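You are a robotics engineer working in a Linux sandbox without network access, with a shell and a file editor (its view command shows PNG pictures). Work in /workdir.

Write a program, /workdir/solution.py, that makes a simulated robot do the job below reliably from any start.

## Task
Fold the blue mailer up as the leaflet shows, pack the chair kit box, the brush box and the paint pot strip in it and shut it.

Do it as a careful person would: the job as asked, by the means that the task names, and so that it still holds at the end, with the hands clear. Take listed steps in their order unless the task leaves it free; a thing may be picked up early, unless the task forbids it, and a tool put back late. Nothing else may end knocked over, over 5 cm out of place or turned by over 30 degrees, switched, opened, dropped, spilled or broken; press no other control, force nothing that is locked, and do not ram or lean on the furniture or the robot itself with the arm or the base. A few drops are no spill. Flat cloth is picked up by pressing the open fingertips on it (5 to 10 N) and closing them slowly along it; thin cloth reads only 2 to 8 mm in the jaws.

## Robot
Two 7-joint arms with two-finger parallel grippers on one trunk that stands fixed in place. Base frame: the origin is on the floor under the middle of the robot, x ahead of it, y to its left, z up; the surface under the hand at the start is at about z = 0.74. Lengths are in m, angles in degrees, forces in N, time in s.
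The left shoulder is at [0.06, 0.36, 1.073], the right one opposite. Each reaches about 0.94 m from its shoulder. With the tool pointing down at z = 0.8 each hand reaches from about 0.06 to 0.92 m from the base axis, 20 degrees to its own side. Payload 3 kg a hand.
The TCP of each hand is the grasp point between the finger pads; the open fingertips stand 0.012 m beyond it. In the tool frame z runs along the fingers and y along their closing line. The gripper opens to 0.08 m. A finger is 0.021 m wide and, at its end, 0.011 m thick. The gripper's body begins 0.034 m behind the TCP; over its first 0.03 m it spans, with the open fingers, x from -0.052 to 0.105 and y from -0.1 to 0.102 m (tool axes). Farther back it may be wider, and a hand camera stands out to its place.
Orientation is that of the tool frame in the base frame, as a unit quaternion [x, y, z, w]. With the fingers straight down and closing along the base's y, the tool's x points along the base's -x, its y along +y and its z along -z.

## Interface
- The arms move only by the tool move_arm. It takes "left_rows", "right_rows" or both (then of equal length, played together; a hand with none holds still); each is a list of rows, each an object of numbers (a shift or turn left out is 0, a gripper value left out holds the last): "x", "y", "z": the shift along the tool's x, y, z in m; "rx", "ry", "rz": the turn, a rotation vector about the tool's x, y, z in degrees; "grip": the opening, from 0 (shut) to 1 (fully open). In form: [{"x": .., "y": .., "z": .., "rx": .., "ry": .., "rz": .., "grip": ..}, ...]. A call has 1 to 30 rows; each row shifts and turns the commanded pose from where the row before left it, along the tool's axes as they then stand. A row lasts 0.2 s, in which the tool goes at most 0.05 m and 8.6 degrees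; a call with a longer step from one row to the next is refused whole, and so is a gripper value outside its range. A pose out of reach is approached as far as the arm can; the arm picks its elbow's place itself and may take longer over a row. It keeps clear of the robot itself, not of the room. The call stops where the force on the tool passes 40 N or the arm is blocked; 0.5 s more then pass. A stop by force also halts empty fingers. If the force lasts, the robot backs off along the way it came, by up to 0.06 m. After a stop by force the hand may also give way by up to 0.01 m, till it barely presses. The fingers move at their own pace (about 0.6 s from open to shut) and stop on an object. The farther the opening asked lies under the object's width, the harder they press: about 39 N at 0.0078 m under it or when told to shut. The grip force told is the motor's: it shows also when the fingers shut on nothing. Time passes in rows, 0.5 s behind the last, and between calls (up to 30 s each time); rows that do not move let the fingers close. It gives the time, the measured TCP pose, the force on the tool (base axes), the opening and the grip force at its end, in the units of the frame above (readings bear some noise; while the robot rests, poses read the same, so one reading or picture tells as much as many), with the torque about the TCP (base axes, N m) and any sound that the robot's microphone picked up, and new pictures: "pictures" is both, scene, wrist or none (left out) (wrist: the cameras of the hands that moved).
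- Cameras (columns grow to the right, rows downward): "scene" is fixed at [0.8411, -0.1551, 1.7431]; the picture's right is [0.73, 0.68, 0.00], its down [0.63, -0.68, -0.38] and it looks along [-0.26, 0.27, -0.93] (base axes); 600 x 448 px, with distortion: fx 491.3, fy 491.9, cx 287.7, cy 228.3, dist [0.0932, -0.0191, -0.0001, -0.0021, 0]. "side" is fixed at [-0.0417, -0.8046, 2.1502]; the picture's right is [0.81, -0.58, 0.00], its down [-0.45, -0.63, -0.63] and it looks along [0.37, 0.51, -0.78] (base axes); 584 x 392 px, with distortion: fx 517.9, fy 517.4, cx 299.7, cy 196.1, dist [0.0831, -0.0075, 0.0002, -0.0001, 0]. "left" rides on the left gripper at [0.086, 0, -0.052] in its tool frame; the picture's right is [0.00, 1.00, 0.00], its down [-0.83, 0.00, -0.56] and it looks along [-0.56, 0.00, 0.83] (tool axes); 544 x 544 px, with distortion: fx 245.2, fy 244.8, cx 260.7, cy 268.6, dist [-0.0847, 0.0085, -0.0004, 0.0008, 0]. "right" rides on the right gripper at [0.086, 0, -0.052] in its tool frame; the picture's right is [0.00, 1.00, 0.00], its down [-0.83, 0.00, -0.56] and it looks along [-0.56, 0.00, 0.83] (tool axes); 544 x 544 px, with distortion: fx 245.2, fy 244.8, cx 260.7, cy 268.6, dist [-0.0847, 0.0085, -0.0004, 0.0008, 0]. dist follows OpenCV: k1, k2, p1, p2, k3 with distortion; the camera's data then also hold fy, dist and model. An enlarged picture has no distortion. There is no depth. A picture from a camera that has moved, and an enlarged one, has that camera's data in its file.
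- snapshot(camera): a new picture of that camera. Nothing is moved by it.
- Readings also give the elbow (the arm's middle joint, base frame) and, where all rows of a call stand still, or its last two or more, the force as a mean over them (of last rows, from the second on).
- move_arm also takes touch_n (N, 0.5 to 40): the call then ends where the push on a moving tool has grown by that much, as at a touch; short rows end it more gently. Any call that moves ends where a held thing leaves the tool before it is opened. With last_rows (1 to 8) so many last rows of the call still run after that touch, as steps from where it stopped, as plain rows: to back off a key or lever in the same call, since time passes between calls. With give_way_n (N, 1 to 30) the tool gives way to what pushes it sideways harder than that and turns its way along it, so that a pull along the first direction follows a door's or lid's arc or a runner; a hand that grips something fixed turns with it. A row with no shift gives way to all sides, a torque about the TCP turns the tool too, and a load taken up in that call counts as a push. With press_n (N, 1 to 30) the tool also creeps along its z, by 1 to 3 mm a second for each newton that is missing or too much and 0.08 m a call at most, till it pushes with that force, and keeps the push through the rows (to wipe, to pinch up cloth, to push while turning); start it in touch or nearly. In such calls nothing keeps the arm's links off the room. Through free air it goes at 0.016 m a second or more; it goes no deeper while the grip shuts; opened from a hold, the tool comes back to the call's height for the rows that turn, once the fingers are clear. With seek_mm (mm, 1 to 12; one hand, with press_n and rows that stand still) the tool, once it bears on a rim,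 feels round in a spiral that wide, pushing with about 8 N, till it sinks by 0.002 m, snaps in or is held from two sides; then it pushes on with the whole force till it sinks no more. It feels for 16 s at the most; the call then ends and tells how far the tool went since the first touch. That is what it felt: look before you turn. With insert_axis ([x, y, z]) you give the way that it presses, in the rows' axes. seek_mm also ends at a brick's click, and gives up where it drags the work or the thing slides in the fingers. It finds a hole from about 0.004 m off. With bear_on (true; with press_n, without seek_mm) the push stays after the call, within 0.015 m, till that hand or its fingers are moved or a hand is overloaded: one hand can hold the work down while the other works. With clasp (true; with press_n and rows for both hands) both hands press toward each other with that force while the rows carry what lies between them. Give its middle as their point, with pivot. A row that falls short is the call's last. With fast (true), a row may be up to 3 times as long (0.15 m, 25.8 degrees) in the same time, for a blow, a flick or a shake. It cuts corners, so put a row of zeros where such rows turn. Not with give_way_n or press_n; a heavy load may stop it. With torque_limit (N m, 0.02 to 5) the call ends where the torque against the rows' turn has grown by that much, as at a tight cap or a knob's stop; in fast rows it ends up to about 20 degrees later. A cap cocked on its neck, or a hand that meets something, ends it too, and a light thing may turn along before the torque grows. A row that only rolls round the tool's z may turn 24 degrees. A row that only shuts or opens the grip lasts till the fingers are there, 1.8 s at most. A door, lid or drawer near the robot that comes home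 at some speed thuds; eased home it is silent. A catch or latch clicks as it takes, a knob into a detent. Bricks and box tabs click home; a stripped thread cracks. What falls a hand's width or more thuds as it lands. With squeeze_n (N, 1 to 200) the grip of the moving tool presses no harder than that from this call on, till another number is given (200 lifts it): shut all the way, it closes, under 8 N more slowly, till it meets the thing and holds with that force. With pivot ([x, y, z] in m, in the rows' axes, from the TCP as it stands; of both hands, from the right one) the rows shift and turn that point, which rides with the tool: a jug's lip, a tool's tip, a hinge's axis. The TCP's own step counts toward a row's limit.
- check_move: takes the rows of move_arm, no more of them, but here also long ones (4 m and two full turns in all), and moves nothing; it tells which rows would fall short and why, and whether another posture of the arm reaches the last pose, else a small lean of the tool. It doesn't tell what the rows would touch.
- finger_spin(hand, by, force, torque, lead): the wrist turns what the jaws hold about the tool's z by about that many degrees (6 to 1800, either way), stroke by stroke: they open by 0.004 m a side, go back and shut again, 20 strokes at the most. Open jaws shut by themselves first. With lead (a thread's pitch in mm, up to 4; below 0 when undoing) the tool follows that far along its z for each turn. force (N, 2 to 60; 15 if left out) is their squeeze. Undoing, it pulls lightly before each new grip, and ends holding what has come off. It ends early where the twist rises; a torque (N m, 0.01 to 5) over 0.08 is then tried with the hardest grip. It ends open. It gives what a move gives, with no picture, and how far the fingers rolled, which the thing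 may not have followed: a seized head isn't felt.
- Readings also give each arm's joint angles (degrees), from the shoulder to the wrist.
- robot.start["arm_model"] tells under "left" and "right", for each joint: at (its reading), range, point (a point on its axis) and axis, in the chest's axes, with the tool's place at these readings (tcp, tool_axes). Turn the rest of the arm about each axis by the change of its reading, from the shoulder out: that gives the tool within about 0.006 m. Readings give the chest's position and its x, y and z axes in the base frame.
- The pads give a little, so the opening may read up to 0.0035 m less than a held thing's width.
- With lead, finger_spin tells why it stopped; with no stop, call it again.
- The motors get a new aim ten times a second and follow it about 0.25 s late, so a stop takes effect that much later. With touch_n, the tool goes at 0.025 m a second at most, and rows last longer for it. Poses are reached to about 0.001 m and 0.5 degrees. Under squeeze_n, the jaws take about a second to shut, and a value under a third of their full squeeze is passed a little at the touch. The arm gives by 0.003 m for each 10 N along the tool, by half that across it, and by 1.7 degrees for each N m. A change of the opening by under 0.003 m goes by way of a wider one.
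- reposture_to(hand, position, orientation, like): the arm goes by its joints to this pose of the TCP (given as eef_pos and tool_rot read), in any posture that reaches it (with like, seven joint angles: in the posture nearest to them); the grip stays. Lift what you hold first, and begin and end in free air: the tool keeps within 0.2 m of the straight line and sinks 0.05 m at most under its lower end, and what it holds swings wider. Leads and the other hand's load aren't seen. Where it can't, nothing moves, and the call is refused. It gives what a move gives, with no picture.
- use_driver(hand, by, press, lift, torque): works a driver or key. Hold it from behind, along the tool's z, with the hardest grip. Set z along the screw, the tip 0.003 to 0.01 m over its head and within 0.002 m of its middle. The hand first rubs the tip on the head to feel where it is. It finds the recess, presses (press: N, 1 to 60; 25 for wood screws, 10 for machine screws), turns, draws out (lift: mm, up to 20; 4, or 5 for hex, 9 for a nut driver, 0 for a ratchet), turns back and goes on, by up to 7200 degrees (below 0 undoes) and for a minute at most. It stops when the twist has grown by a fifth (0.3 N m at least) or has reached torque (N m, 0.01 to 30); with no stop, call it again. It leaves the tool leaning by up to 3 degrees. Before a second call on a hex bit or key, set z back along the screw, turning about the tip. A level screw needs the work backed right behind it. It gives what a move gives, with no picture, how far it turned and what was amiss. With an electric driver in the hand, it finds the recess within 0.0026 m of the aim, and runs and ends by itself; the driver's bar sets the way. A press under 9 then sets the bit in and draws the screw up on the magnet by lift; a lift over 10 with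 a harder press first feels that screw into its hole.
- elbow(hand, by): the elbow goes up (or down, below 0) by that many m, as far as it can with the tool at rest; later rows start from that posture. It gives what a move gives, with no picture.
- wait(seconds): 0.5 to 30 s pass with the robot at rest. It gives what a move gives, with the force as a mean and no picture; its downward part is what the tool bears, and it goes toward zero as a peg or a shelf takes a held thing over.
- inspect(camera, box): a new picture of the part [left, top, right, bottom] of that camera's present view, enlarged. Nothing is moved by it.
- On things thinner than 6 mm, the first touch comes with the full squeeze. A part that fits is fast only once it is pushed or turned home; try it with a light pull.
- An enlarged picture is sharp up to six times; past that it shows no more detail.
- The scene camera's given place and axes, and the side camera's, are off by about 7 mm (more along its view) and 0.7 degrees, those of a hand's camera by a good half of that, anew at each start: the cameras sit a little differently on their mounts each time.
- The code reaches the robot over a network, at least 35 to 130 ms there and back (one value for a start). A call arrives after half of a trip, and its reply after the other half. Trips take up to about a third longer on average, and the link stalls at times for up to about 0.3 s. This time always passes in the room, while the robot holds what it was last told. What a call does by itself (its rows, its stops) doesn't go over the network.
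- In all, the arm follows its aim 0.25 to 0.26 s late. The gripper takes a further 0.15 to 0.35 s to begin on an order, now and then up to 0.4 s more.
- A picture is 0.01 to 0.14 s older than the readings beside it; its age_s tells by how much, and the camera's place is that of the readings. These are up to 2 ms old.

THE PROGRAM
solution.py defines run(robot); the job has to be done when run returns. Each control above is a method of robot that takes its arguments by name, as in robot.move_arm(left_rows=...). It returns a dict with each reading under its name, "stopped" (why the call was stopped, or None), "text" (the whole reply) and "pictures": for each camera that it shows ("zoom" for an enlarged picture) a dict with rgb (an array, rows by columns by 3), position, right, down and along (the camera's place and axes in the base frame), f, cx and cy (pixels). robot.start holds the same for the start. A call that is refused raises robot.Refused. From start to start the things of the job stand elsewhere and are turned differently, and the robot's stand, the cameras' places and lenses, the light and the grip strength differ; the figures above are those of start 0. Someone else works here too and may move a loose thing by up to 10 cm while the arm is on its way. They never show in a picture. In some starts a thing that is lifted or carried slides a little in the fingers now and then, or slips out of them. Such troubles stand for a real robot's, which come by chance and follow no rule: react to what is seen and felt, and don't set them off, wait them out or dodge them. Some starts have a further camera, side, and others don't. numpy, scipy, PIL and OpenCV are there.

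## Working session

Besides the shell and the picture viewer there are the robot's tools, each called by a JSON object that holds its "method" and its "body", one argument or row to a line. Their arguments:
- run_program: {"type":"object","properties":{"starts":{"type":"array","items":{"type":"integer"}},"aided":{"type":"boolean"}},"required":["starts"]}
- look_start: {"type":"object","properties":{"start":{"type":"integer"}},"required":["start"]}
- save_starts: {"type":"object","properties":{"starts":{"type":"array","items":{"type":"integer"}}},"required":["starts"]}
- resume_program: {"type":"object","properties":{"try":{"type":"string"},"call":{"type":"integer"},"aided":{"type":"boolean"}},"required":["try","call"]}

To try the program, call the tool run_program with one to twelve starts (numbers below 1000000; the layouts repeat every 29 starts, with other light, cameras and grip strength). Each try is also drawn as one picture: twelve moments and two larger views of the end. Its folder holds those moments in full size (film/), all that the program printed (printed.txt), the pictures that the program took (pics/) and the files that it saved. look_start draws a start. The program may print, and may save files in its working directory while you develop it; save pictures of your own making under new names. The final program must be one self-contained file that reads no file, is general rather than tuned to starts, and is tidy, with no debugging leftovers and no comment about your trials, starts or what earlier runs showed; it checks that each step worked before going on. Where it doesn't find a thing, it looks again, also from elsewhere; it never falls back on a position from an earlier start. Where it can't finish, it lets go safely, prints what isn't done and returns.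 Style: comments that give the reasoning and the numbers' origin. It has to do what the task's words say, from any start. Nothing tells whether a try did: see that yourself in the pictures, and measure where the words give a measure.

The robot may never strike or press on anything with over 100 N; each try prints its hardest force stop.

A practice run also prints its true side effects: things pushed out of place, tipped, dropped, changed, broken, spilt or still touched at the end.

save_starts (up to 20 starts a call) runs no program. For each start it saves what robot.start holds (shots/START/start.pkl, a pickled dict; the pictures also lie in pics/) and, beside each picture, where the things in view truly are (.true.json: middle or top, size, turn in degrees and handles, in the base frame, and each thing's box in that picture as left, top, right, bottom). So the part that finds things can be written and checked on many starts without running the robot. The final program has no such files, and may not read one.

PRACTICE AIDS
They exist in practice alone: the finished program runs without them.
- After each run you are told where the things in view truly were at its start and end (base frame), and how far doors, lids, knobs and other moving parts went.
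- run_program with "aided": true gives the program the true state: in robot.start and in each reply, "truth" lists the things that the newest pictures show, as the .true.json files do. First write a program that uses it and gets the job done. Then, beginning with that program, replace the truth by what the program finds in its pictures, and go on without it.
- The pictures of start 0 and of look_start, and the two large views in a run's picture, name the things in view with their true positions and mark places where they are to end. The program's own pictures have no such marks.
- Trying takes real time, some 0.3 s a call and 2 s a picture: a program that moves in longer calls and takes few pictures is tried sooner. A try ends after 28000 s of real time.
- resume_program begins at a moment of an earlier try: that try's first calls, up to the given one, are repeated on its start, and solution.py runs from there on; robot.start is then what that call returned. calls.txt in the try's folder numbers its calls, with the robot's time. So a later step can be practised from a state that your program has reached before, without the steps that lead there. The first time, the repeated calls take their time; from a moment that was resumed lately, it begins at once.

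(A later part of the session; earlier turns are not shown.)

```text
truly, parts that move: blue mailer left outer wall turns from 90 (shut) to 0 (open) degrees: -0 at the start, -0.1 to 90.4 on the way, 89.6 at the end; blue mailer left wall top turns from 90 (shut) to 0 (open) degrees: -0 at the start, -11.9 to 95.6 on the way, 92.8 at the end; blue mailer left back ear turns from 90 (shut) to 0 (open) degrees: 0 at the start, 0 to 90.3 on the way, 89.4 at the end; blue mailer left inner wall turns from 90 (shut) to 0 (open) degrees: -0 at the start, -37.3 to 111.8 on the way, 86.6 at the end; blue mailer left front ear turns from 90 (shut) to 0 (open) degrees: -0 at the start, -34 to 90 on the way, 89.4 at the end; blue mailer back wall turns from 90 (shut) to 0 (open) degrees: -0 at the start, -0 to 132.5 on the way, 84.8 at the end; blue mailer front wall turns from 90 (shut) to 0 (open) degrees: 0 at the start, -13.1 to 151 on the way, 87.9 at the end; blue mailer left lid wing turns from 90 (shut) to 0 (open) degrees: 0 at the start, -1.5 to 172 on the way, 94.6 at the end
The mailer is folded, packed and shut.

start 84: the program ran to its end; ended at 681 s after 351 calls; force stops 0; side effects: brush box broken; picture: runs/088_start84/film.png
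truly, at the start (base frame, m): blue mailer middle [0.544, 0.089, 0.741], turned -100.0 degrees; chair kit box middle [0.699, -0.326, 0.76], turned 44.0 degrees; blue mailer inside top [0.548, 0.089, 0.743], turned -100.0 degrees; brush box middle [0.64, -0.265, 0.76], turned 44.0 degrees; paint pot strip middle [0.587, -0.212, 0.76], turned 44.0 degrees; blue mailer left outer wall middle [0.566, 0.209, 0.741], turned to -0.0 degrees (shut 90.0, open 0.0); blue mailer back wall middle [0.628, 0.074, 0.741], turned to -0.0 degrees (shut 90.0, open 0.0); blue mailer left back ear middle [0.646, 0.18, 0.741], turned to 0.0 degrees (shut 90.0, open 0.0); blue mailer front wall middle [0.461, 0.105, 0.741], turned to -0.0 degrees (shut 90.0, open 0.0); blue mailer left front ear middle [0.482, 0.21, 0.741], turned to -0.0 degrees (shut 90.0, open 0.0); blue mailer left wall top middle [0.573, 0.245, 0.741], turned to -0.0 degrees (shut 90.0, open 0.0); blue mailer left inner wall middle [0.58, 0.281, 0.741], turned to -0.0 degrees (shut 90.0, open 0.0); packing board middle [0.64, -0.265, 0.746], turned 44.0 degrees; blue mailer lid middle [0.71, 0.059, 0.741], turned to -0.0 degrees (shut 90.0, open 0.0); blue mailer left lid wing middle [0.728, 0.159, 0.741], turned to 0.0 degrees (shut 90.0, open 0.0); blue mailer right outer wall middle [0.522, -0.031, 0.741], turned to -0.0 degrees (shut 90.0, open 0.0)
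truly, at the end (base frame, m): blue mailer middle [0.545, 0.132, 0.741], turned -89.0 degrees; chair kit box middle [0.548, 0.133, 0.751], turned 91.0 degrees; blue mailer inside top [0.549, 0.132, 0.743], turned -89.0 degrees; brush box middle [0.547, 0.133, 0.767], turned 91.0 degrees; paint pot strip middle [0.546, 0.132, 0.783], turned 96.0 degrees; blue mailer right wall top middle [0.546, 0.047, 0.808], turned to 93.9 degrees (shut 90.0, open 0.0); blue mailer left wall top middle [0.544, 0.217, 0.808], turned to 92.1 degrees (shut 90.0, open 0.0); blue mailer right lid wing middle [0.552, 0.056, 0.783], turned to 93.1 degrees (shut 90.0, open 0.0); blue mailer left lid wing middle [0.55, 0.207, 0.783], turned to 94.5 degrees (shut 90.0, open 0.0); blue mailer right front ear middle [0.515, 0.047, 0.775], turned to 89.4 degrees (shut 90.0, open 0.0); blue mailer right outer wall middle [0.546, 0.044, 0.775], turned to 89.6 degrees (shut 90.0, open 0.0); blue mailer right inner wall middle [0.546, 0.051, 0.775], turned to 85.5 degrees (shut 90.0, open 0.0); blue mailer left front ear middle [0.512, 0.217, 0.775], turned to 89.4 degrees (shut 90.0, open 0.0); blue mailer left outer wall middle [0.544, 0.221, 0.775], turned to 89.6 degrees (shut 90.0, open 0.0); blue mailer left inner wall middle [0.544, 0.213, 0.776], turned to 87.3 degrees (shut 90.0, open 0.0); blue mailer lid middle [0.55, 0.132, 0.807], turned to 94.1 degrees (shut 90.0, open 0.0)
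truly, parts that move: blue mailer left outer wall turns from 90 (shut) to 0 (open) degrees: -0 at the start, -0.1 to 90.4 on the way, 89.6 at the end; blue mailer back wall turns from 90 (shut) to 0 (open) degrees: -0 at the start, -0 to 135.4 on the way, 87.1 at the end; blue mailer left back ear turns from 90 (shut) to 0 (open) degrees: 0 at the start, -1.1 to 90.1 on the way, 89.4 at the end; blue mailer front wall turns from 90 (shut) to 0 (open) degrees: -0 at the start, -15.1 to 150.5 on the way, 84.8 at the end; blue mailer left front ear turns from 90 (shut) to 0 (open) degrees: -0 at the start, -32 to 90 on the way, 89.4 at the end; blue mailer left wall top turns from 90 (shut) to 0 (open) degrees: -0 at the start, -0 to 94.4 on the way, 92.1 at the end; blue mailer left inner wall turns from 90 (shut) to 0 (open) degrees: -0 at the start, -0 to 114.5 on the way, 87.3 at the end; blue mailer lid turns from 90 (shut) to 0 (open) degrees: -0 at the start, -119.4 to 94.1 on the way, 94.1 at the end
The mailer is folded, packed and shut.
```

```bash
cd /workdir; for d in runs/088_*; do echo "$(basename $d): $(cut -c1-200 $d/printed.txt)"; done
```

```text
088_start65: Packing: the brush box has slipped out.
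The mailer is folded, packed and shut.
088_start68: The mailer is folded, packed and shut.
088_start71: Sliding the blank: stopped in row 5 (right hand): the force on the tool passed its limit at 40 N (the readings are from after the stop); the commanded pose is now the measured one.
Packing: the brush box is not in the jaws.
The mailer is folded, packed and shut.
088_start74: Stopped, as the lid does not stay down.  Not done: shutting the lid.
088_start75: The mailer is folded, packed and shut.
088_start77: Packing: the chair kit box has slipped out.
Packing: the paint pot strip has slipped out.
The mailer is folded, packed and shut.
088_start78: The mailer is folded, packed and shut.
088_start79: Packing: the brush box is not in the jaws.
The mailer is folded, packed and shut.
088_start81: The mailer is folded, packed and shut.
088_start82: Sliding the blank: stopped in row 4 (left hand): the force on the tool passed its limit at 40 N (the readings are from after the stop); the commanded pose is now the measured one.
The mailer is folded, packed and shut.
088_start83: The mailer is folded, packed and shut.
088_start84: The mailer is folded, packed and shut.
```

```bash
cd /workdir; ls; wc -l dev/src/*
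```

```text
__pycache__
dev
pics
runs
shots
solution.py
start0
tmp
   263 dev/src/a_base.py
    86 dev/src/b_card.py
   268 dev/src/c_eyes.py
    38 dev/src/c_spy.py
    26 dev/src/c_truth.py
   193 dev/src/c_vision.py
   131 dev/src/d_plan.py
   881 dev/src/e_job.py
    10 dev/src/m.py
     2 dev/src/m_survey.py
    87 dev/src/z_dev.py
  1985 total
```

```bash
cd /workdir; cat dev/src/e_job.py
```

```text
# ------------------------------------------------------------------------- poses at the card

def lookout(side, shift=(0, 0, 0)):
    """From here the hand's camera sees the whole box, and the hand is clear of the other one."""
    return camera_pose(np.array([side * 227.0, -66.0, 320.0]) + shift, np.array([0.0, 50.0, 115.0]))


def across(side, lean, pitch=0.0):
    """Tool axes with the closing line across a side wall and the body leaning outward."""
    return rot(X, pitch) @ rot(Y, side * lean) @ axes(-Z, -X)


def aside(side):
    """Half way between the lookout and the poses with the camera on top, so the wrist turns the near way."""
    return Pose((side * 240, -20, 230), across(side, 25))


def resting(point, R, gap=None):
    """The pose in which the lowest corner of the shut fingertips is as high as the point."""
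    return tip(np.asarray(point) + Z * (FINGER_HALF * abs(R[2, 0]) + FINGER_THICK * abs(R[2, 1])), R, gap=gap)


class Pinch:
    """A grip on the front wall, near one end of it and leaning outward to make room for the other hand."""

    def __init__(self, side, x=58.0, height=57.0, lean=30.0):
        self.side, self.x, self.height, self.lean = side, x, height, lean

    def pose(self, angle, y=-HALF_DEPTH, z=HALF_CARD):
        """The hand's pose when the wall stands at the angle over its crease at (y, z)."""
        c, s = cs(angle)
        R = rot(X, 90 - angle) @ rot(Y, self.side * self.lean) @ axes(-Z, -self.side * Y)
        return Pose((self.side * self.x, y - self.height * c, z + self.height * s), R)

    def fork(self, angle, slope, depth, below, gap):
        """Open jaws, sloping down toward the wall; the lower pad reaches depth past its edge, below it."""
        (c, s), (C, S) = cs(angle), cs(slope)
        along, off = depth - FINGER_END, gap / 2 - below
        return Pose((self.side * self.x, -HALF_DEPTH - FRONT_HEIGHT * c - HALF_CARD * s + along * C + off * S,
                     HALF_CARD + FRONT_HEIGHT * s - HALF_CARD * c - along * S + off * C), self.pose(slope).R, gap)


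def straddle(side, x, z, lean, gap):
    """Open jaws across a side wall, the end of the outer pad at (x, z)."""
    return tip((side * x, -4, z), across(side, lean), y=-side * gap / 2, gap=gap)


def level_hand(side, slope):
    """Tool axes of a hand that comes level from the side to grip a flap that rises at this slope."""
    return rot(X, slope - 90) @ leaning(outward(side), 90)


def tuck_pose(side, back, lid, tuck, stretch=0.0, least=0.0):
    """A grip on the side of the tuck flap, 48 from its crease, for these angles of the three creases."""
    slope = back + lid + tuck
    return Pose((side * 60, *(on_lid(back, lid, LID_LENGTH) + (48 + stretch) * np.array(cs(slope)))),
                level_hand(side, max(slope, least)))


def grasp_pose(thing, y, z):
    """Jaws across the thing, y off its middle and z over the table; leaning if it lies beyond the arm's reach."""
    p = ROOM.local(thing.point((0, y, z)))
    out = p[:2] - SHOULDER[RIGHT]
    lean = np.degrees(np.arcsin(np.clip((np.linalg.norm(out) + 5 - REACH) / WRIST, 0, 0.25)))
    return Pose(p, rot((out[1], -out[0], 0), lean) @ rot(Z, (thing.yaw + 45) % 180 - 45) @ axes(-Z, Y))


def tipped(y, z, angle):
    """Where (y, z) goes when the floor panel is tipped up about its back crease."""
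    c, s = cs(angle)
    return HALF_DEPTH - (HALF_DEPTH - y) * c + z * s, (HALF_DEPTH - y) * s + z * c


# ----------------------------------------------------------------------------------- the job

class Job:
    OVERHANG = 32.0      # of the front wall past the table's edge: room for a finger under it

    def __init__(self, robot):
        self.arms = Arms(robot)
        self.eyes = Eyes(self.arms)
        self.fold = dict(FLAT)       # the creases' angles as last seen or as expected
        self.pinch = None            # the grip that holds the box now
        self.edge = self.front_at_rest = None

    @property
    def box(self):
        return self.arms.frame

    def lid_angles(self):
        return self.fold['back wall'], self.fold['lid'], self.fold['tuck flap']

    def expect(self, angles):
        self.fold.update(angles)

    def look(self, *loose, was=None):
        """Measures the box's place and the loose creases, which may also still be as they were."""
        arms = self.arms
        folds = [self.fold] + ([{**self.fold, **{name: was[name] for name in loose}}] if was and loose else [])
        shifts = [(0, 0, 0), (0, -50, 30), (0, 60, 30)]
        if any(name.endswith('ear') for name in loose):      # from the first, a flat front ear is seen edge on
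            shifts.reverse()
        for shift in shifts:
            free = [side for side in NAME if not self.is_holder(side)]
            arms.together({side: [lookout(side, shift).opened(80)] for side in free})
            for side in free:
                arms.relax(side)
            fit = self.eyes.fit_box(free, self.box, folds, loose)
            if fit:
                arms.frame = fit[0]
                self.fold.update(fit[1])
                if self.pinch:
                    self.pinch.x = abs(arms.pose(self.pinch.side).p[0])
                return
            self.let_go()
        raise Trouble('the box is not to be seen')

    def withdraw(self):
        """After trouble: sets down or lets go what the hands hold, and takes them away along their fingers."""
        arms = self.arms
        for side in sorted(NAME, key=self.is_holder):
            arms.catch_up(side)
            with contextlib.suppress(Trouble):
                if arms.holds_thing(side):
                    arms.go(side, arms.aimed(side).moved(z=20 - arms.aimed(side).p[2]), step=10, touch_n=5)
                    arms.grip(side, arms.gap(side) + 12)
                elif self.is_holder(side) and arms.holds_card(side):
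                    self.let_go()
            with contextlib.suppress(Trouble):
                arms.grip(side, 32 if 1.5 < arms.gap(side) < 12 else None, squeeze_n=200)
                if arms.aimed(side).p[2] < 200:
                    clear = arms.aimed(side).back(70)
                    arms.go(side, clear, clear.moved(z=max(200 - clear.p[2], 0)), step=20)
        if self.pinch:
            self.pinch = None
            self.expect({'front wall': self.front_at_rest})

    def do(self, what, act, *loose):
        """Does a step as far as it goes, and then looks at the creases that it moves."""
        was = dict(self.fold)
        try:
            act()
        except Trouble as trouble:
            print(f'Trying to {what}: {trouble}.')
            self.withdraw()
            with contextlib.suppress(Trouble):
                self.arms.together({side: [aside(side)] for side in NAME})
        self.look(*loose, was=was)

    def attempt(self, what, act, loose, done):
        for _ in range(3):
            self.do(what, act, *loose)
            if done():
                return
        raise Trouble(f'three tries to {what} have failed')

    def is_holder(self, side):
        return self.pinch is not None and self.pinch.side == side

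    def folded(self, least, *creases):
        return all(self.fold[name] > least for name in creases)

    # ------------------------------------------------------------------- sliding the blank

    def blank_goal(self):
        x = self.edge - self.OVERHANG + HALF_DEPTH + FRONT_HEIGHT
        return best_place(self.eyes.clearance, [x], [-90.0], outline_points(20) @ ((1.05, 0, 0), (0, 1, 0)))[0]

    def blank_at_edge(self):
        goal = self.blank_goal()
        return abs(self.box.x - goal.x) < 7 and -10 < self.box.y - goal.y < 30 and abs(wrap(self.box.yaw + 90)) < 4

    def carry(self, cage, frames):
        arms, blank = self.arms, self.box
        low = 1.5        # higher, a fingertip may ride up on the card; lower, it may stick to the table
        half_way = frames[len(frames) // 2].yaw
        half_way = blank.yaw + wrap(half_way - blank.yaw)
        # The fingertips stay square to the card; of the four ways, that with most travel in the wrist.
        turns = {side: 90 * round((roll - half_way) / 90) for side, roll in ((LEFT, 30), (RIGHT, 75))}

        def corner(frame, side, out, z, gap=None):       # a hand leans about the corner of its fingertips
            (place, way), square = cage[side], rot(Z, turns[side]) @ axes(-Z, Y)
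            lean, _ = reach_corner(side, frame.point((*place, 0))[:2], frame.R[:2, :2] @ way)
            x, y, _ = square.T @ (*(-FINGER_THICK * way), 0)
            return tip((*(place + (out - FINGER_THICK) * way), z), rot((way[1], -way[0], 0), lean) @ square, x, y, gap)

        def both(*spots, **options):
            return arms.together({side: [corner(self.box, side, *spot) for spot in spots] for side in NAME}, **options)

        self.turn_wrists({side: blank.pose(corner(blank, side, 12, 130)) for side in NAME})
        both((12, 130, 0), (12, 40))
        if not self.eyes.blank_still_at(blank, self.fold):
            return both((12, 130))
        both((12, 15))
        both((12, 5), step=8)
        slide = {side: [ROOM.local_pose(frame.pose(corner(frame, side, 1, low))) for frame in frames] for side in NAME}
        if (both((12, low), (1, low), step=4, touch_n=16)
                or arms.together(slide, step=9, turn=2.6, frame=ROOM, touch_n=16)):
            raise Trouble('a fingertip has caught')
        arms.frame = frames[-1]
        both((6, 2), (10, 25), step=8)
        both((25, 130))

    def turn_wrists(self, goals):
        """Goes to downward poses by way of the wrists' middle, so that neither turns into its stop."""
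        self.arms.together({side: [Pose(ROOM.local((goal.p + self.arms.aim[side].p) / 2), rot(Z, 45) @ axes(-Z, Y)),
                                   ROOM.local_pose(goal)] for side, goal in goals.items()}, frame=ROOM)

    def bring_blank(self):
        """Slides the blank to the table's edge, with its front wall toward the robot."""
        for _ in range(12):
            if self.blank_at_edge():
                return
            plan = plan_carry(self.box, self.blank_goal(), cages_on_table(self.fold), self.edge, self.eyes.clearance)
            if not plan:
                raise Trouble('no two corners of the blank are in reach')
            try:
                self.carry(*plan)
            except Trouble as trouble:
                print(f'Sliding the blank: {trouble}.')
                self.withdraw()
            self.arms.frame = self.eyes.find_blank(self.box, self.fold)
            for side in NAME:
                self.arms.relax(side)
        raise Trouble('the blank does not come to the edge')

    # ---------------------------------------------------------------------- holding the box

    def pin(self, side, x, y, azimuth, joints=None):
        """Holds the flat card down at (x, y) with the shut fingers, leaning out of the other hand's way."""
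        arms, R = self.arms, leaning(azimuth, 32)
        arms.go(side, resting((x, y, 110), R, gap=0))
        if joints:
            arms.reposture(side, arms.aimed(side), joints)
        else:
            arms.relax(side)
        arms.go(side, resting((x, y, 40), R))
        arms.go(side, resting((x, y, 8), R), step=10)
        arms.press(side, 6)
        arms.press(side, 25, bear_on=True)
        for _ in range(2):       # a leaning hand also pushes sideways, by 3.5 N for each mm it is off
            drift = arms.force(side) * (1, 1, 0)
            if np.linalg.norm(drift) > 2:
                arms.go(side, *[arms.aimed(side).moved(*drift / 3.5)] * 3, press_n=25, bear_on=True,
                        insert_axis=[float(v) for v in R.T @ -Z])

    def lift_off(self, side, out=80.0):
        here = self.arms.aimed(side)
        self.arms.go(side, here.moved(z=20), here.moved(x=side * out, z=130), aside(side))

    def check_pinch(self, side, what):
        if not self.arms.holds_card(side):
            raise Trouble(f'the {what} is not in the jaws')

    def bear_down(self):
        self.check_pinch(self.pinch.side, 'front wall')
        self.arms.press(self.pinch.side, 5, rows=4)
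        self.arms.press(self.pinch.side, 10, rows=3, bear_on=True)

    def hold(self, side):
        """Has this hand hold the box by its front wall and press it to the table."""
        if self.is_holder(side):
            return
        if self.pinch:
            self.let_go()
            self.look()
        if self.fold['front wall'] < 60:         # too low for the hand's body
            self.overfold_front()
            self.look('front wall', 'back wall')
        arms, pinch = self.arms, Pinch(side)
        pose = pinch.pose(min(self.fold['front wall'] + 2, 88))
        arms.go(side, pose.back(60).moved(z=30).opened(48), pose.back(40))
        arms.go(side, pose, step=20)
        arms.grip(side, 0)
        self.check_pinch(side, 'front wall')
        self.pinch = pinch
        arms.go(side, pinch.pose(90))
        self.bear_down()
        self.expect({'front wall': 90})

    def let_go(self):
        if self.pinch:
            arms, side = self.arms, self.pinch.side
            arms.go(side, self.pinch.pose(max(self.front_at_rest, 64)))
            arms.grip(side, 32)
            arms.go(side, arms.aimed(side).back(70), lookout(side))
            self.pinch = None
            self.expect({'front wall': self.front_at_rest})

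    def make_room(self, areas, hands=()):
        """Slides the held box to where it and these areas round it are clear, and these poses in reach."""
        arms, pinch, angle = self.arms, self.pinch, self.fold['front wall']
        areas = areas + [area(RIGHT, -135, 135, 50, 245, high=True)]        # under the lid
        areas += [area(side, 0, 228 if self.fold[part(side, 'outer wall')] < 20 else 135, -60, 60) for side in NAME]
        goal, cost = best_place(self.eyes.clearance, np.arange(self.edge + 67, 680, 6), np.arange(-102.0, -65, 6),
                                np.vstack(areas), hands)
        if cost(self.box) > cost(goal) + 25 or self.box.x < self.edge + 60:
            arms.go(pinch.side, pinch.pose(angle, z=2.5))
            arms.frame = goal
            arms.go(pinch.side, pinch.pose(angle, z=2.5), pinch.pose(angle), step=15, turn=3)
            self.bear_down()

    def tuck_approach(self, side):
        """The poses that lead to the grip on the tuck flap."""
        grip = tuck_pose(side, *self.lid_angles(), least=60 if self.fold['lid'] < -20 else 0)     # clear of the table
        return [grip.moved(x=side * 100, y=-30, z=90).opened(80), grip.moved(x=side * 55, z=8), grip]

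    def room_for_tuck(self, side, *areas):
        poses = self.tuck_approach(side)
        y = poses[-1].p[1]
        self.make_room([area(side, 90, 190, y - 100, y + 70), area(side, 90, 330, y - 60, y + 30), *areas],
                       [(side, pose) for pose in poses])

    def take_tuck(self, side):
        self.arms.go(side, aside(side), *self.tuck_approach(side), step=30)
        self.arms.grip(side, 0)
        self.check_pinch(side, 'tuck flap')
< truncated lines 319-606 >
...0, 60, 70), at(slope, 85, 25, 38, 70), pinching(0, 38, 70), step=30)
        arms.go(side, *[pinching(*key) for key in between([(0, 38, 70), (38, 38, 8)], 10)],
                *[pinching(a, a, 8) for a in np.linspace(44, 66, 5)])
        arms.go(side, *[pushing(slope, *key) for key in push[:3]], step=5)
        arms.go(side, *[pushing(slope, *key) for key in push[3:]], step=8, turn=4)
        arms.go(side, *[pushing(slope - 8, *key) for key in push[-2:0:-1]], step=12)
        arms.go(side, *[pushing(slope, *key, 0) for key in ((10, 50), (20, 85), (90, 110))], step=20)
        self.expect({part(side, 'lid wing'): 94, 'lid': -63})

    def pin_side(self, side):
        """Lays a nearly level hand on a side wall's top, where the lid passes it."""
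        arms, R = self.arms, leaning(outward(side), 86)

        def at(x, z):
            return tip((side * x, -34, z), R, x=-FINGER_HALF)

        arms.go(side, aside(side), at(155, 120).opened(0), at(85.5, 95))
        arms.go(side, at(85.5, 74), step=10)
        arms.press(side, 6)
        arms.press(side, 22, bear_on=True)

    def shut(self):
        """Lifts the lid from behind, then lowers it with the open jaws astride the tuck's crease.

        One finger bears on the lid and the other bends the tuck in, so its edge passes the front wall.
        """
        arms, side, gap = self.arms, LEFT, 62.0
        back, lid, _ = self.lid_angles()
        back, slope = min(back, 86), min(back + lid + 11, 105)
        self.pin_side(-side)

        def hand(yz, roll, gap, x=50.0):
            return tip((side * x, *yz), level_hand(side, roll - 90), gap=gap)

        def behind(slope, roll, off=-15.0, x=50.0):
            return hand(on_lid(86, slope - 86, 76, off), roll, 0, x)

        def astride(opening, from_crease, roll, gap=gap):    # placed by where the back finger meets the lid
            c, s = cs(roll)
            spot = on_lid(back, 180 - back - opening, LID_LENGTH - from_crease, -HALF_CARD)
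            return hand(spot + (gap / 2 * c + FINGER_HALF * s, gap / 2 * s - FINGER_HALF * c), roll, gap)

        def bending(opening, tuck, down_tuck):       # the front finger meets the tuck that far from its crease
            corner = HALF_CARD * np.tan(np.radians(tuck / 2))
            c, s = cs(tuck)
            skew = np.degrees(np.arcsin((down_tuck + corner) * s / gap))
            return astride(opening, gap * cs(skew)[0] - (down_tuck + corner) * c - corner, 180 - opening + skew)

        arms.go(side, aside(side), behind(min(slope + 40, 105), 180, x=190), behind(slope, 180, -36, x=130),
                behind(slope, 180, -36), step=30)
        arms.go(side, *[behind(*key) for key in [(slope, 175)] + between([(slope, 175), (105, 120)], 7)], step=12)
        arms.go(side, *[astride(75, 20, 122, g) for g in np.linspace(0, gap, 6)])
        # The tuck is bent no further than its way in needs: its spring against the wall keeps the lid shut.
        keys = [(72, 40, 50), (62, 62, 50), (54, 82, 49), (46, 98, 47), (38, 107, 45), (32, 107, 42), (26, 105, 33),
                (21, 103, 24)]
        arms.go(side, *[bending(*key) for key in between(keys[:6], 5)])
        for key in between(keys[5:], 2):
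            arms.go(side, bending(*key), step=3)
            if arms.force(side)[2] > 20:         # the tuck's way in takes up to 12 N
                raise Trouble('the tuck has come down on something')
        # The front finger lets go; the back one stays where it is on the lid and takes it on down.
        down = between([(21, 183, gap), (18, 177, 80), (7, 177, 80)], 6)
        arms.go(side, *[astride(opening, 60.5, roll, width) for opening, roll, width in down], touch_n=18)
        here = arms.aimed(side)
        arms.go(side, here.moved(z=25), step=8)
        arms.go(side, here.moved(z=60), here.back(100).moved(z=110), aside(side))
        self.lift_off(-side, 100)
        self.expect({'back wall': 88, 'lid': 80, 'tuck flap': 95, 'front wall': 85})

    def press_lid(self):
        """Presses the tucked lid down to level, and feels whether it stays there."""
        arms, R = self.arms, across(LEFT, 10)

        def at(opening):
            return resting((0, *on_lid(88, 92 - opening, 84, -HALF_CARD)), R)

        arms.go(LEFT, at(32).moved(z=50).opened(0), at(32))
        arms.go(LEFT, *map(at, np.linspace(28, -1.5, 10)), touch_n=20)
        arms.go(LEFT, at(22), step=10)
        arms.go(LEFT, *map(at, np.linspace(21, -1.5, 18)), touch_n=1.5)
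        height = arms.pose(LEFT).p[2] - at(0).p[2]
        arms.go(LEFT, at(0).moved(z=100))
        self.expect({'back wall': 90, 'lid': 90 - height / 1.5, 'tuck flap': 88})
        return height < 4

    def close(self):
        for _ in range(3):
            if not self.folded(55, 'lid'):
                self.attempt('tuck the lid in', self.shut, ('lid', 'tuck flap'), lambda: self.folded(55, 'lid'))
            try:
                level = self.press_lid()
            except Trouble as trouble:
                print(f'Pressing the lid: {trouble}.')
                self.withdraw()
                level = False
            self.look('lid', 'tuck flap')
            if level and self.folded(70, 'lid'):
                return
        raise Trouble('the lid does not stay down')

    # --------------------------------------------------------------------------------- packing

    def search(self, name):
        """Looks for the thing on the board, and then from elsewhere and farther round."""
        board, box = ROOM.local(self.eyes.board.origin), ROOM.local(self.box.point((130, -60, 0)))
        top = THING_HEIGHT + BOARD_HEIGHT / 2        # it may lie on the board or beside it
        for target, azimuth, within in ((board, -150, 210), (board, -80, 300), ((board + box) / 2, -170, 300),
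                                        (box, -120, 300)):
            self.arms.go(RIGHT, viewpoint(RIGHT, target, azimuth, 110, 290).opened(80), frame=ROOM)
            self.arms.relax(RIGHT)
            thing = self.eyes.find_thing(self.eyes.shoot([RIGHT]), name, target[:2], within, top)
            if thing and (abs(self.box.local(thing.origin)[:2]) > (HALF_WIDTH, HALF_DEPTH)).any():
                return thing
        raise Trouble(f'the {name} is not to be seen')

    def close_in(self, name, thing):
        """Hovers over the thing till it lies where it was last seen: someone may move it while the hand comes.

        Gives its frame and the room on either side of it.
        """
        arms, eyes, others = self.arms, self.eyes, {}
        for height in (95, 50, 50, 50, 50):
            top = eyes.top_at(thing)
            above = grasp_pose(thing, 0, top + height)
            arms.go(RIGHT, above.moved(z=max(arms.aimed(RIGHT).p[2] - above.p[2], 0) / 2).opened(80), above, frame=ROOM)
            views, last = eyes.shoot([RIGHT]), thing
            thing = eyes.find_thing(views, name, last.origin[:2], 120, top)
            if not thing:
                raise Trouble(f'the {name} has gone out of sight')
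            for other in list(THINGS)[list(THINGS).index(name) + 1:]:
                others[other] = eyes.find_thing(views, other, thing.origin[:2], 120, top) or others.get(other)
            if height < 95 and np.linalg.norm(thing.origin - last.origin) < 6 and eyes.top_at(thing) == top:
                break
        room = {}
        for way in (-1, 1):
            room[way] = 80.0
            for other, frame in others.items():
                half = np.array(THINGS[other]) / 2
                corners = [(x, y, 0) for x, y in rectangle(-half[0], half[0], -half[1], half[1])]
                for x, y, _ in thing.local(frame.point(between(corners + corners[:1], 20))) if frame else []:
                    if abs(x) < FINGER_HALF + 6 and way * y > 0:
                        room[way] = min(room[way], way * y - THINGS[name][1] / 2)
        return thing, room

    def pick(self, name):
        """Grips the thing across its middle; gives the pose of that grip and the TCP's height over the thing's foot."""
        arms, width = self.arms, THINGS[name][1]
        thing, room = self.close_in(name, self.search(name))
        top = self.eyes.top_at(thing)
        tight = min(room, key=room.get)
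        if room[tight] < FINGER_THICK + 2:       # no room for a finger: the shut fingertips drag it aside
            arms.go(RIGHT, grasp_pose(thing, 0, top + 30).opened(0), grasp_pose(thing, 0, top + 16), frame=ROOM)
            arms.press(RIGHT, 6)
            dragged = grasp_pose(thing, -tight * 20, arms.aimed(RIGHT).p[2])
            arms.go(RIGHT, dragged, dragged.moved(z=40), step=5, frame=ROOM)
            raise Trouble(f'the {name} lay too near to another thing')
        play = {way: min((room[way] - FINGER_THICK) / 2, 9) for way in room}
        grasp = grasp_pose(thing, (play[1] - play[-1]) / 2, top + 3)
        arms.go(RIGHT, *[grasp.moved(z=22).opened(width + play[1] + play[-1])] * 2, frame=ROOM)
        arms.go(RIGHT, grasp, step=10, touch_n=8, frame=ROOM)
        height = arms.pose(RIGHT).p[2] - top
        if height > FINGER_END - 4:
            raise Trouble('a finger came down on something')
        arms.grip(RIGHT, 0)
        if abs(arms.gap(RIGHT) - width + 2) > 5:
            raise Trouble(f'the {name} is not in the jaws')
        arms.go(RIGHT, grasp.moved(z=30), grasp.moved(z=115 - grasp.p[2]), step=15, frame=ROOM)
        return grasp, height + THING_HEIGHT

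    def put_in(self, name, floor, grasp, height):
        """Carries the gripped thing round the lid's wing and lowers it in the box, onto what is that high."""
        arms, eyes, R = self.arms, self.eyes, axes(-Z, -Y) @ axes(-Z, grasp.R[:, 1]).T @ grasp.R
        arms.go(RIGHT, Pose((230, -25, 115), R), step=25)
        if not arms.holds_thing(RIGHT):
            raise Trouble(f'the {name} has slipped out')
        # It may have slid along the pads, and the box may have been moved.
        hand, yaws = arms.measured(RIGHT).p, (self.box.yaw, self.box.yaw + 180)
        score, *held, _ = eyes.match_thing(eyes.shoot([RIGHT]), name, hand[:2], 24,
                                           hand[2] - TABLE - height + THING_HEIGHT, yaws, 1.0)
        x = (hand[:2] - held) @ self.box.R[:2, 0] if score > 0.12 else 0.0       # the fingers hide half of it
        fit = eyes.fit_box([LEFT], self.box, [self.fold], ())
        if fit and np.linalg.norm(fit[0].origin - self.box.origin) > 10:         # one far view is good to 7
            arms.frame = fit[0]
        arms.go(RIGHT, Pose((x, -25, 115), R), Pose((x, 2, 115), R), step=25)
        if not arms.holds_thing(RIGHT):
            raise Trouble(f'the {name} has slipped out')
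        # Under 46, the hand's body would meet the lid.
        arms.go(RIGHT, Pose((x, 2, max(46, floor + height + 1)), R), step=10, touch_n=8)
        if arms.pose(RIGHT).p[2] > 70 + height - 4:
            raise Trouble(f'the {name} has come down on a wall')
        gap = THINGS[name][1] + 6
        arms.grip(RIGHT, gap)
        if gap > 44:             # so far open, the fingers' backs would wedge between the walls and lift the box
            arms.grip(RIGHT, 44)
        arms.go(RIGHT, Pose((x, 2, 115), R), step=20)
        if arms.holds_thing(RIGHT):
            raise Trouble(f'the {name} has stayed in the jaws')

    def is_packed(self, name, floor):
        """Whether the thing lies in the box, clear of where the lid's wings come down."""
        self.arms.go(RIGHT, Pose((0, -20, 200), axes(-Z, -Y), 80), step=30)
        thing = self.eyes.find_thing(self.eyes.shoot([RIGHT]), name, self.box.origin[:2], 45, floor + THING_HEIGHT)
        return bool(thing) and (abs(self.box.local(thing.origin)[:2]) < (30, 42)).all()

    def pack(self, name):
        arms, floor = self.arms, 2 * HALF_CARD + THING_HEIGHT * list(THINGS).index(name)
        for _ in range(5):
            grasp = None
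            try:
                grasp, height = self.pick(name)
                self.put_in(name, floor, grasp, height)
            except Trouble as trouble:
                print(f'Packing: {trouble}.')
                if grasp and arms.holds_thing(RIGHT):        # back to where it came from
                    arms.go(RIGHT, arms.aimed(RIGHT).moved(z=200 - arms.aimed(RIGHT).p[2]), step=20)
                    arms.go(RIGHT, grasp.moved(z=170), grasp.moved(z=20), step=20, frame=ROOM)
                self.withdraw()
            if self.is_packed(name, floor):
                return
        raise Trouble(f'5 tries to pack the {name} have failed')

    def get_ready_to_pack(self):
        self.hold(LEFT)
        self.make_room([area(LEFT, 90, 300, 0, 240), area(RIGHT, 90, 165, -60, 220),
                        area(RIGHT, 90, 300, -90, 75, high=True)], [(RIGHT, Pose((0, 0, 46), axes(-Z, Y)))])
        self.let_go()

    # ------------------------------------------------------------------------------ the whole

    def start(self):
        self.edge, self.arms.frame = self.eyes.survey()
        for _ in range(4):
            self.bring_blank()
            self.do('raise the front and back walls', self.raise_walls, 'front wall', 'back wall')
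            if self.folded(35, 'back wall'):
                return
            self.let_go()
        raise Trouble('the back wall does not come up')

    def set_walls(self):
        self.attempt('crease the lid', self.crease_lid, SPINE[1:],
                     lambda: self.folded(50, 'back wall') and self.fold['lid'] < -30 and self.folded(25, 'tuck flap'))
        self.attempt('fold the front wall', self.overfold_front, SPINE[:2], lambda: self.folded(74, 'front wall'))

    def fold_wings(self):
        for side in (LEFT, RIGHT):
            wing = part(side, 'lid wing')
            self.attempt(f'fold the {wing}', lambda: self.fold_wing(side), ('lid', wing), lambda: self.folded(80, wing))

    def pack_all(self):
        self.attempt('make room for packing', self.get_ready_to_pack, (), lambda: not self.pinch)
        self.arms.go(LEFT, lookout(LEFT, (-110, 0, 0)))
        for name in THINGS:
            self.pack(name)
        self.look()

    def work(self):
        steps = [('raising the front and back walls', self.start),
                 ('setting them upright', self.set_walls),
                 ('the right ears and side wall', lambda: self.build_side(RIGHT, self.lock_first_side)),
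                 ('the left ears and side wall', lambda: self.build_side(LEFT, self.lock_second_side)),
                 ("the lid's wings", self.fold_wings),
                 ('packing the three things', self.pack_all),
                 ('shutting the lid', self.close)]
        for k, (_, step) in enumerate(steps):
            try:
                step()
            except Trouble as trouble:
                self.withdraw()
                print(f'Stopped, as {trouble}.  Not done: ' + '; '.join(what for what, _ in steps[k:]) + '.')
                return
        print('The mailer is folded, packed and shut.')


def run(robot):
    Job(robot).work()
```

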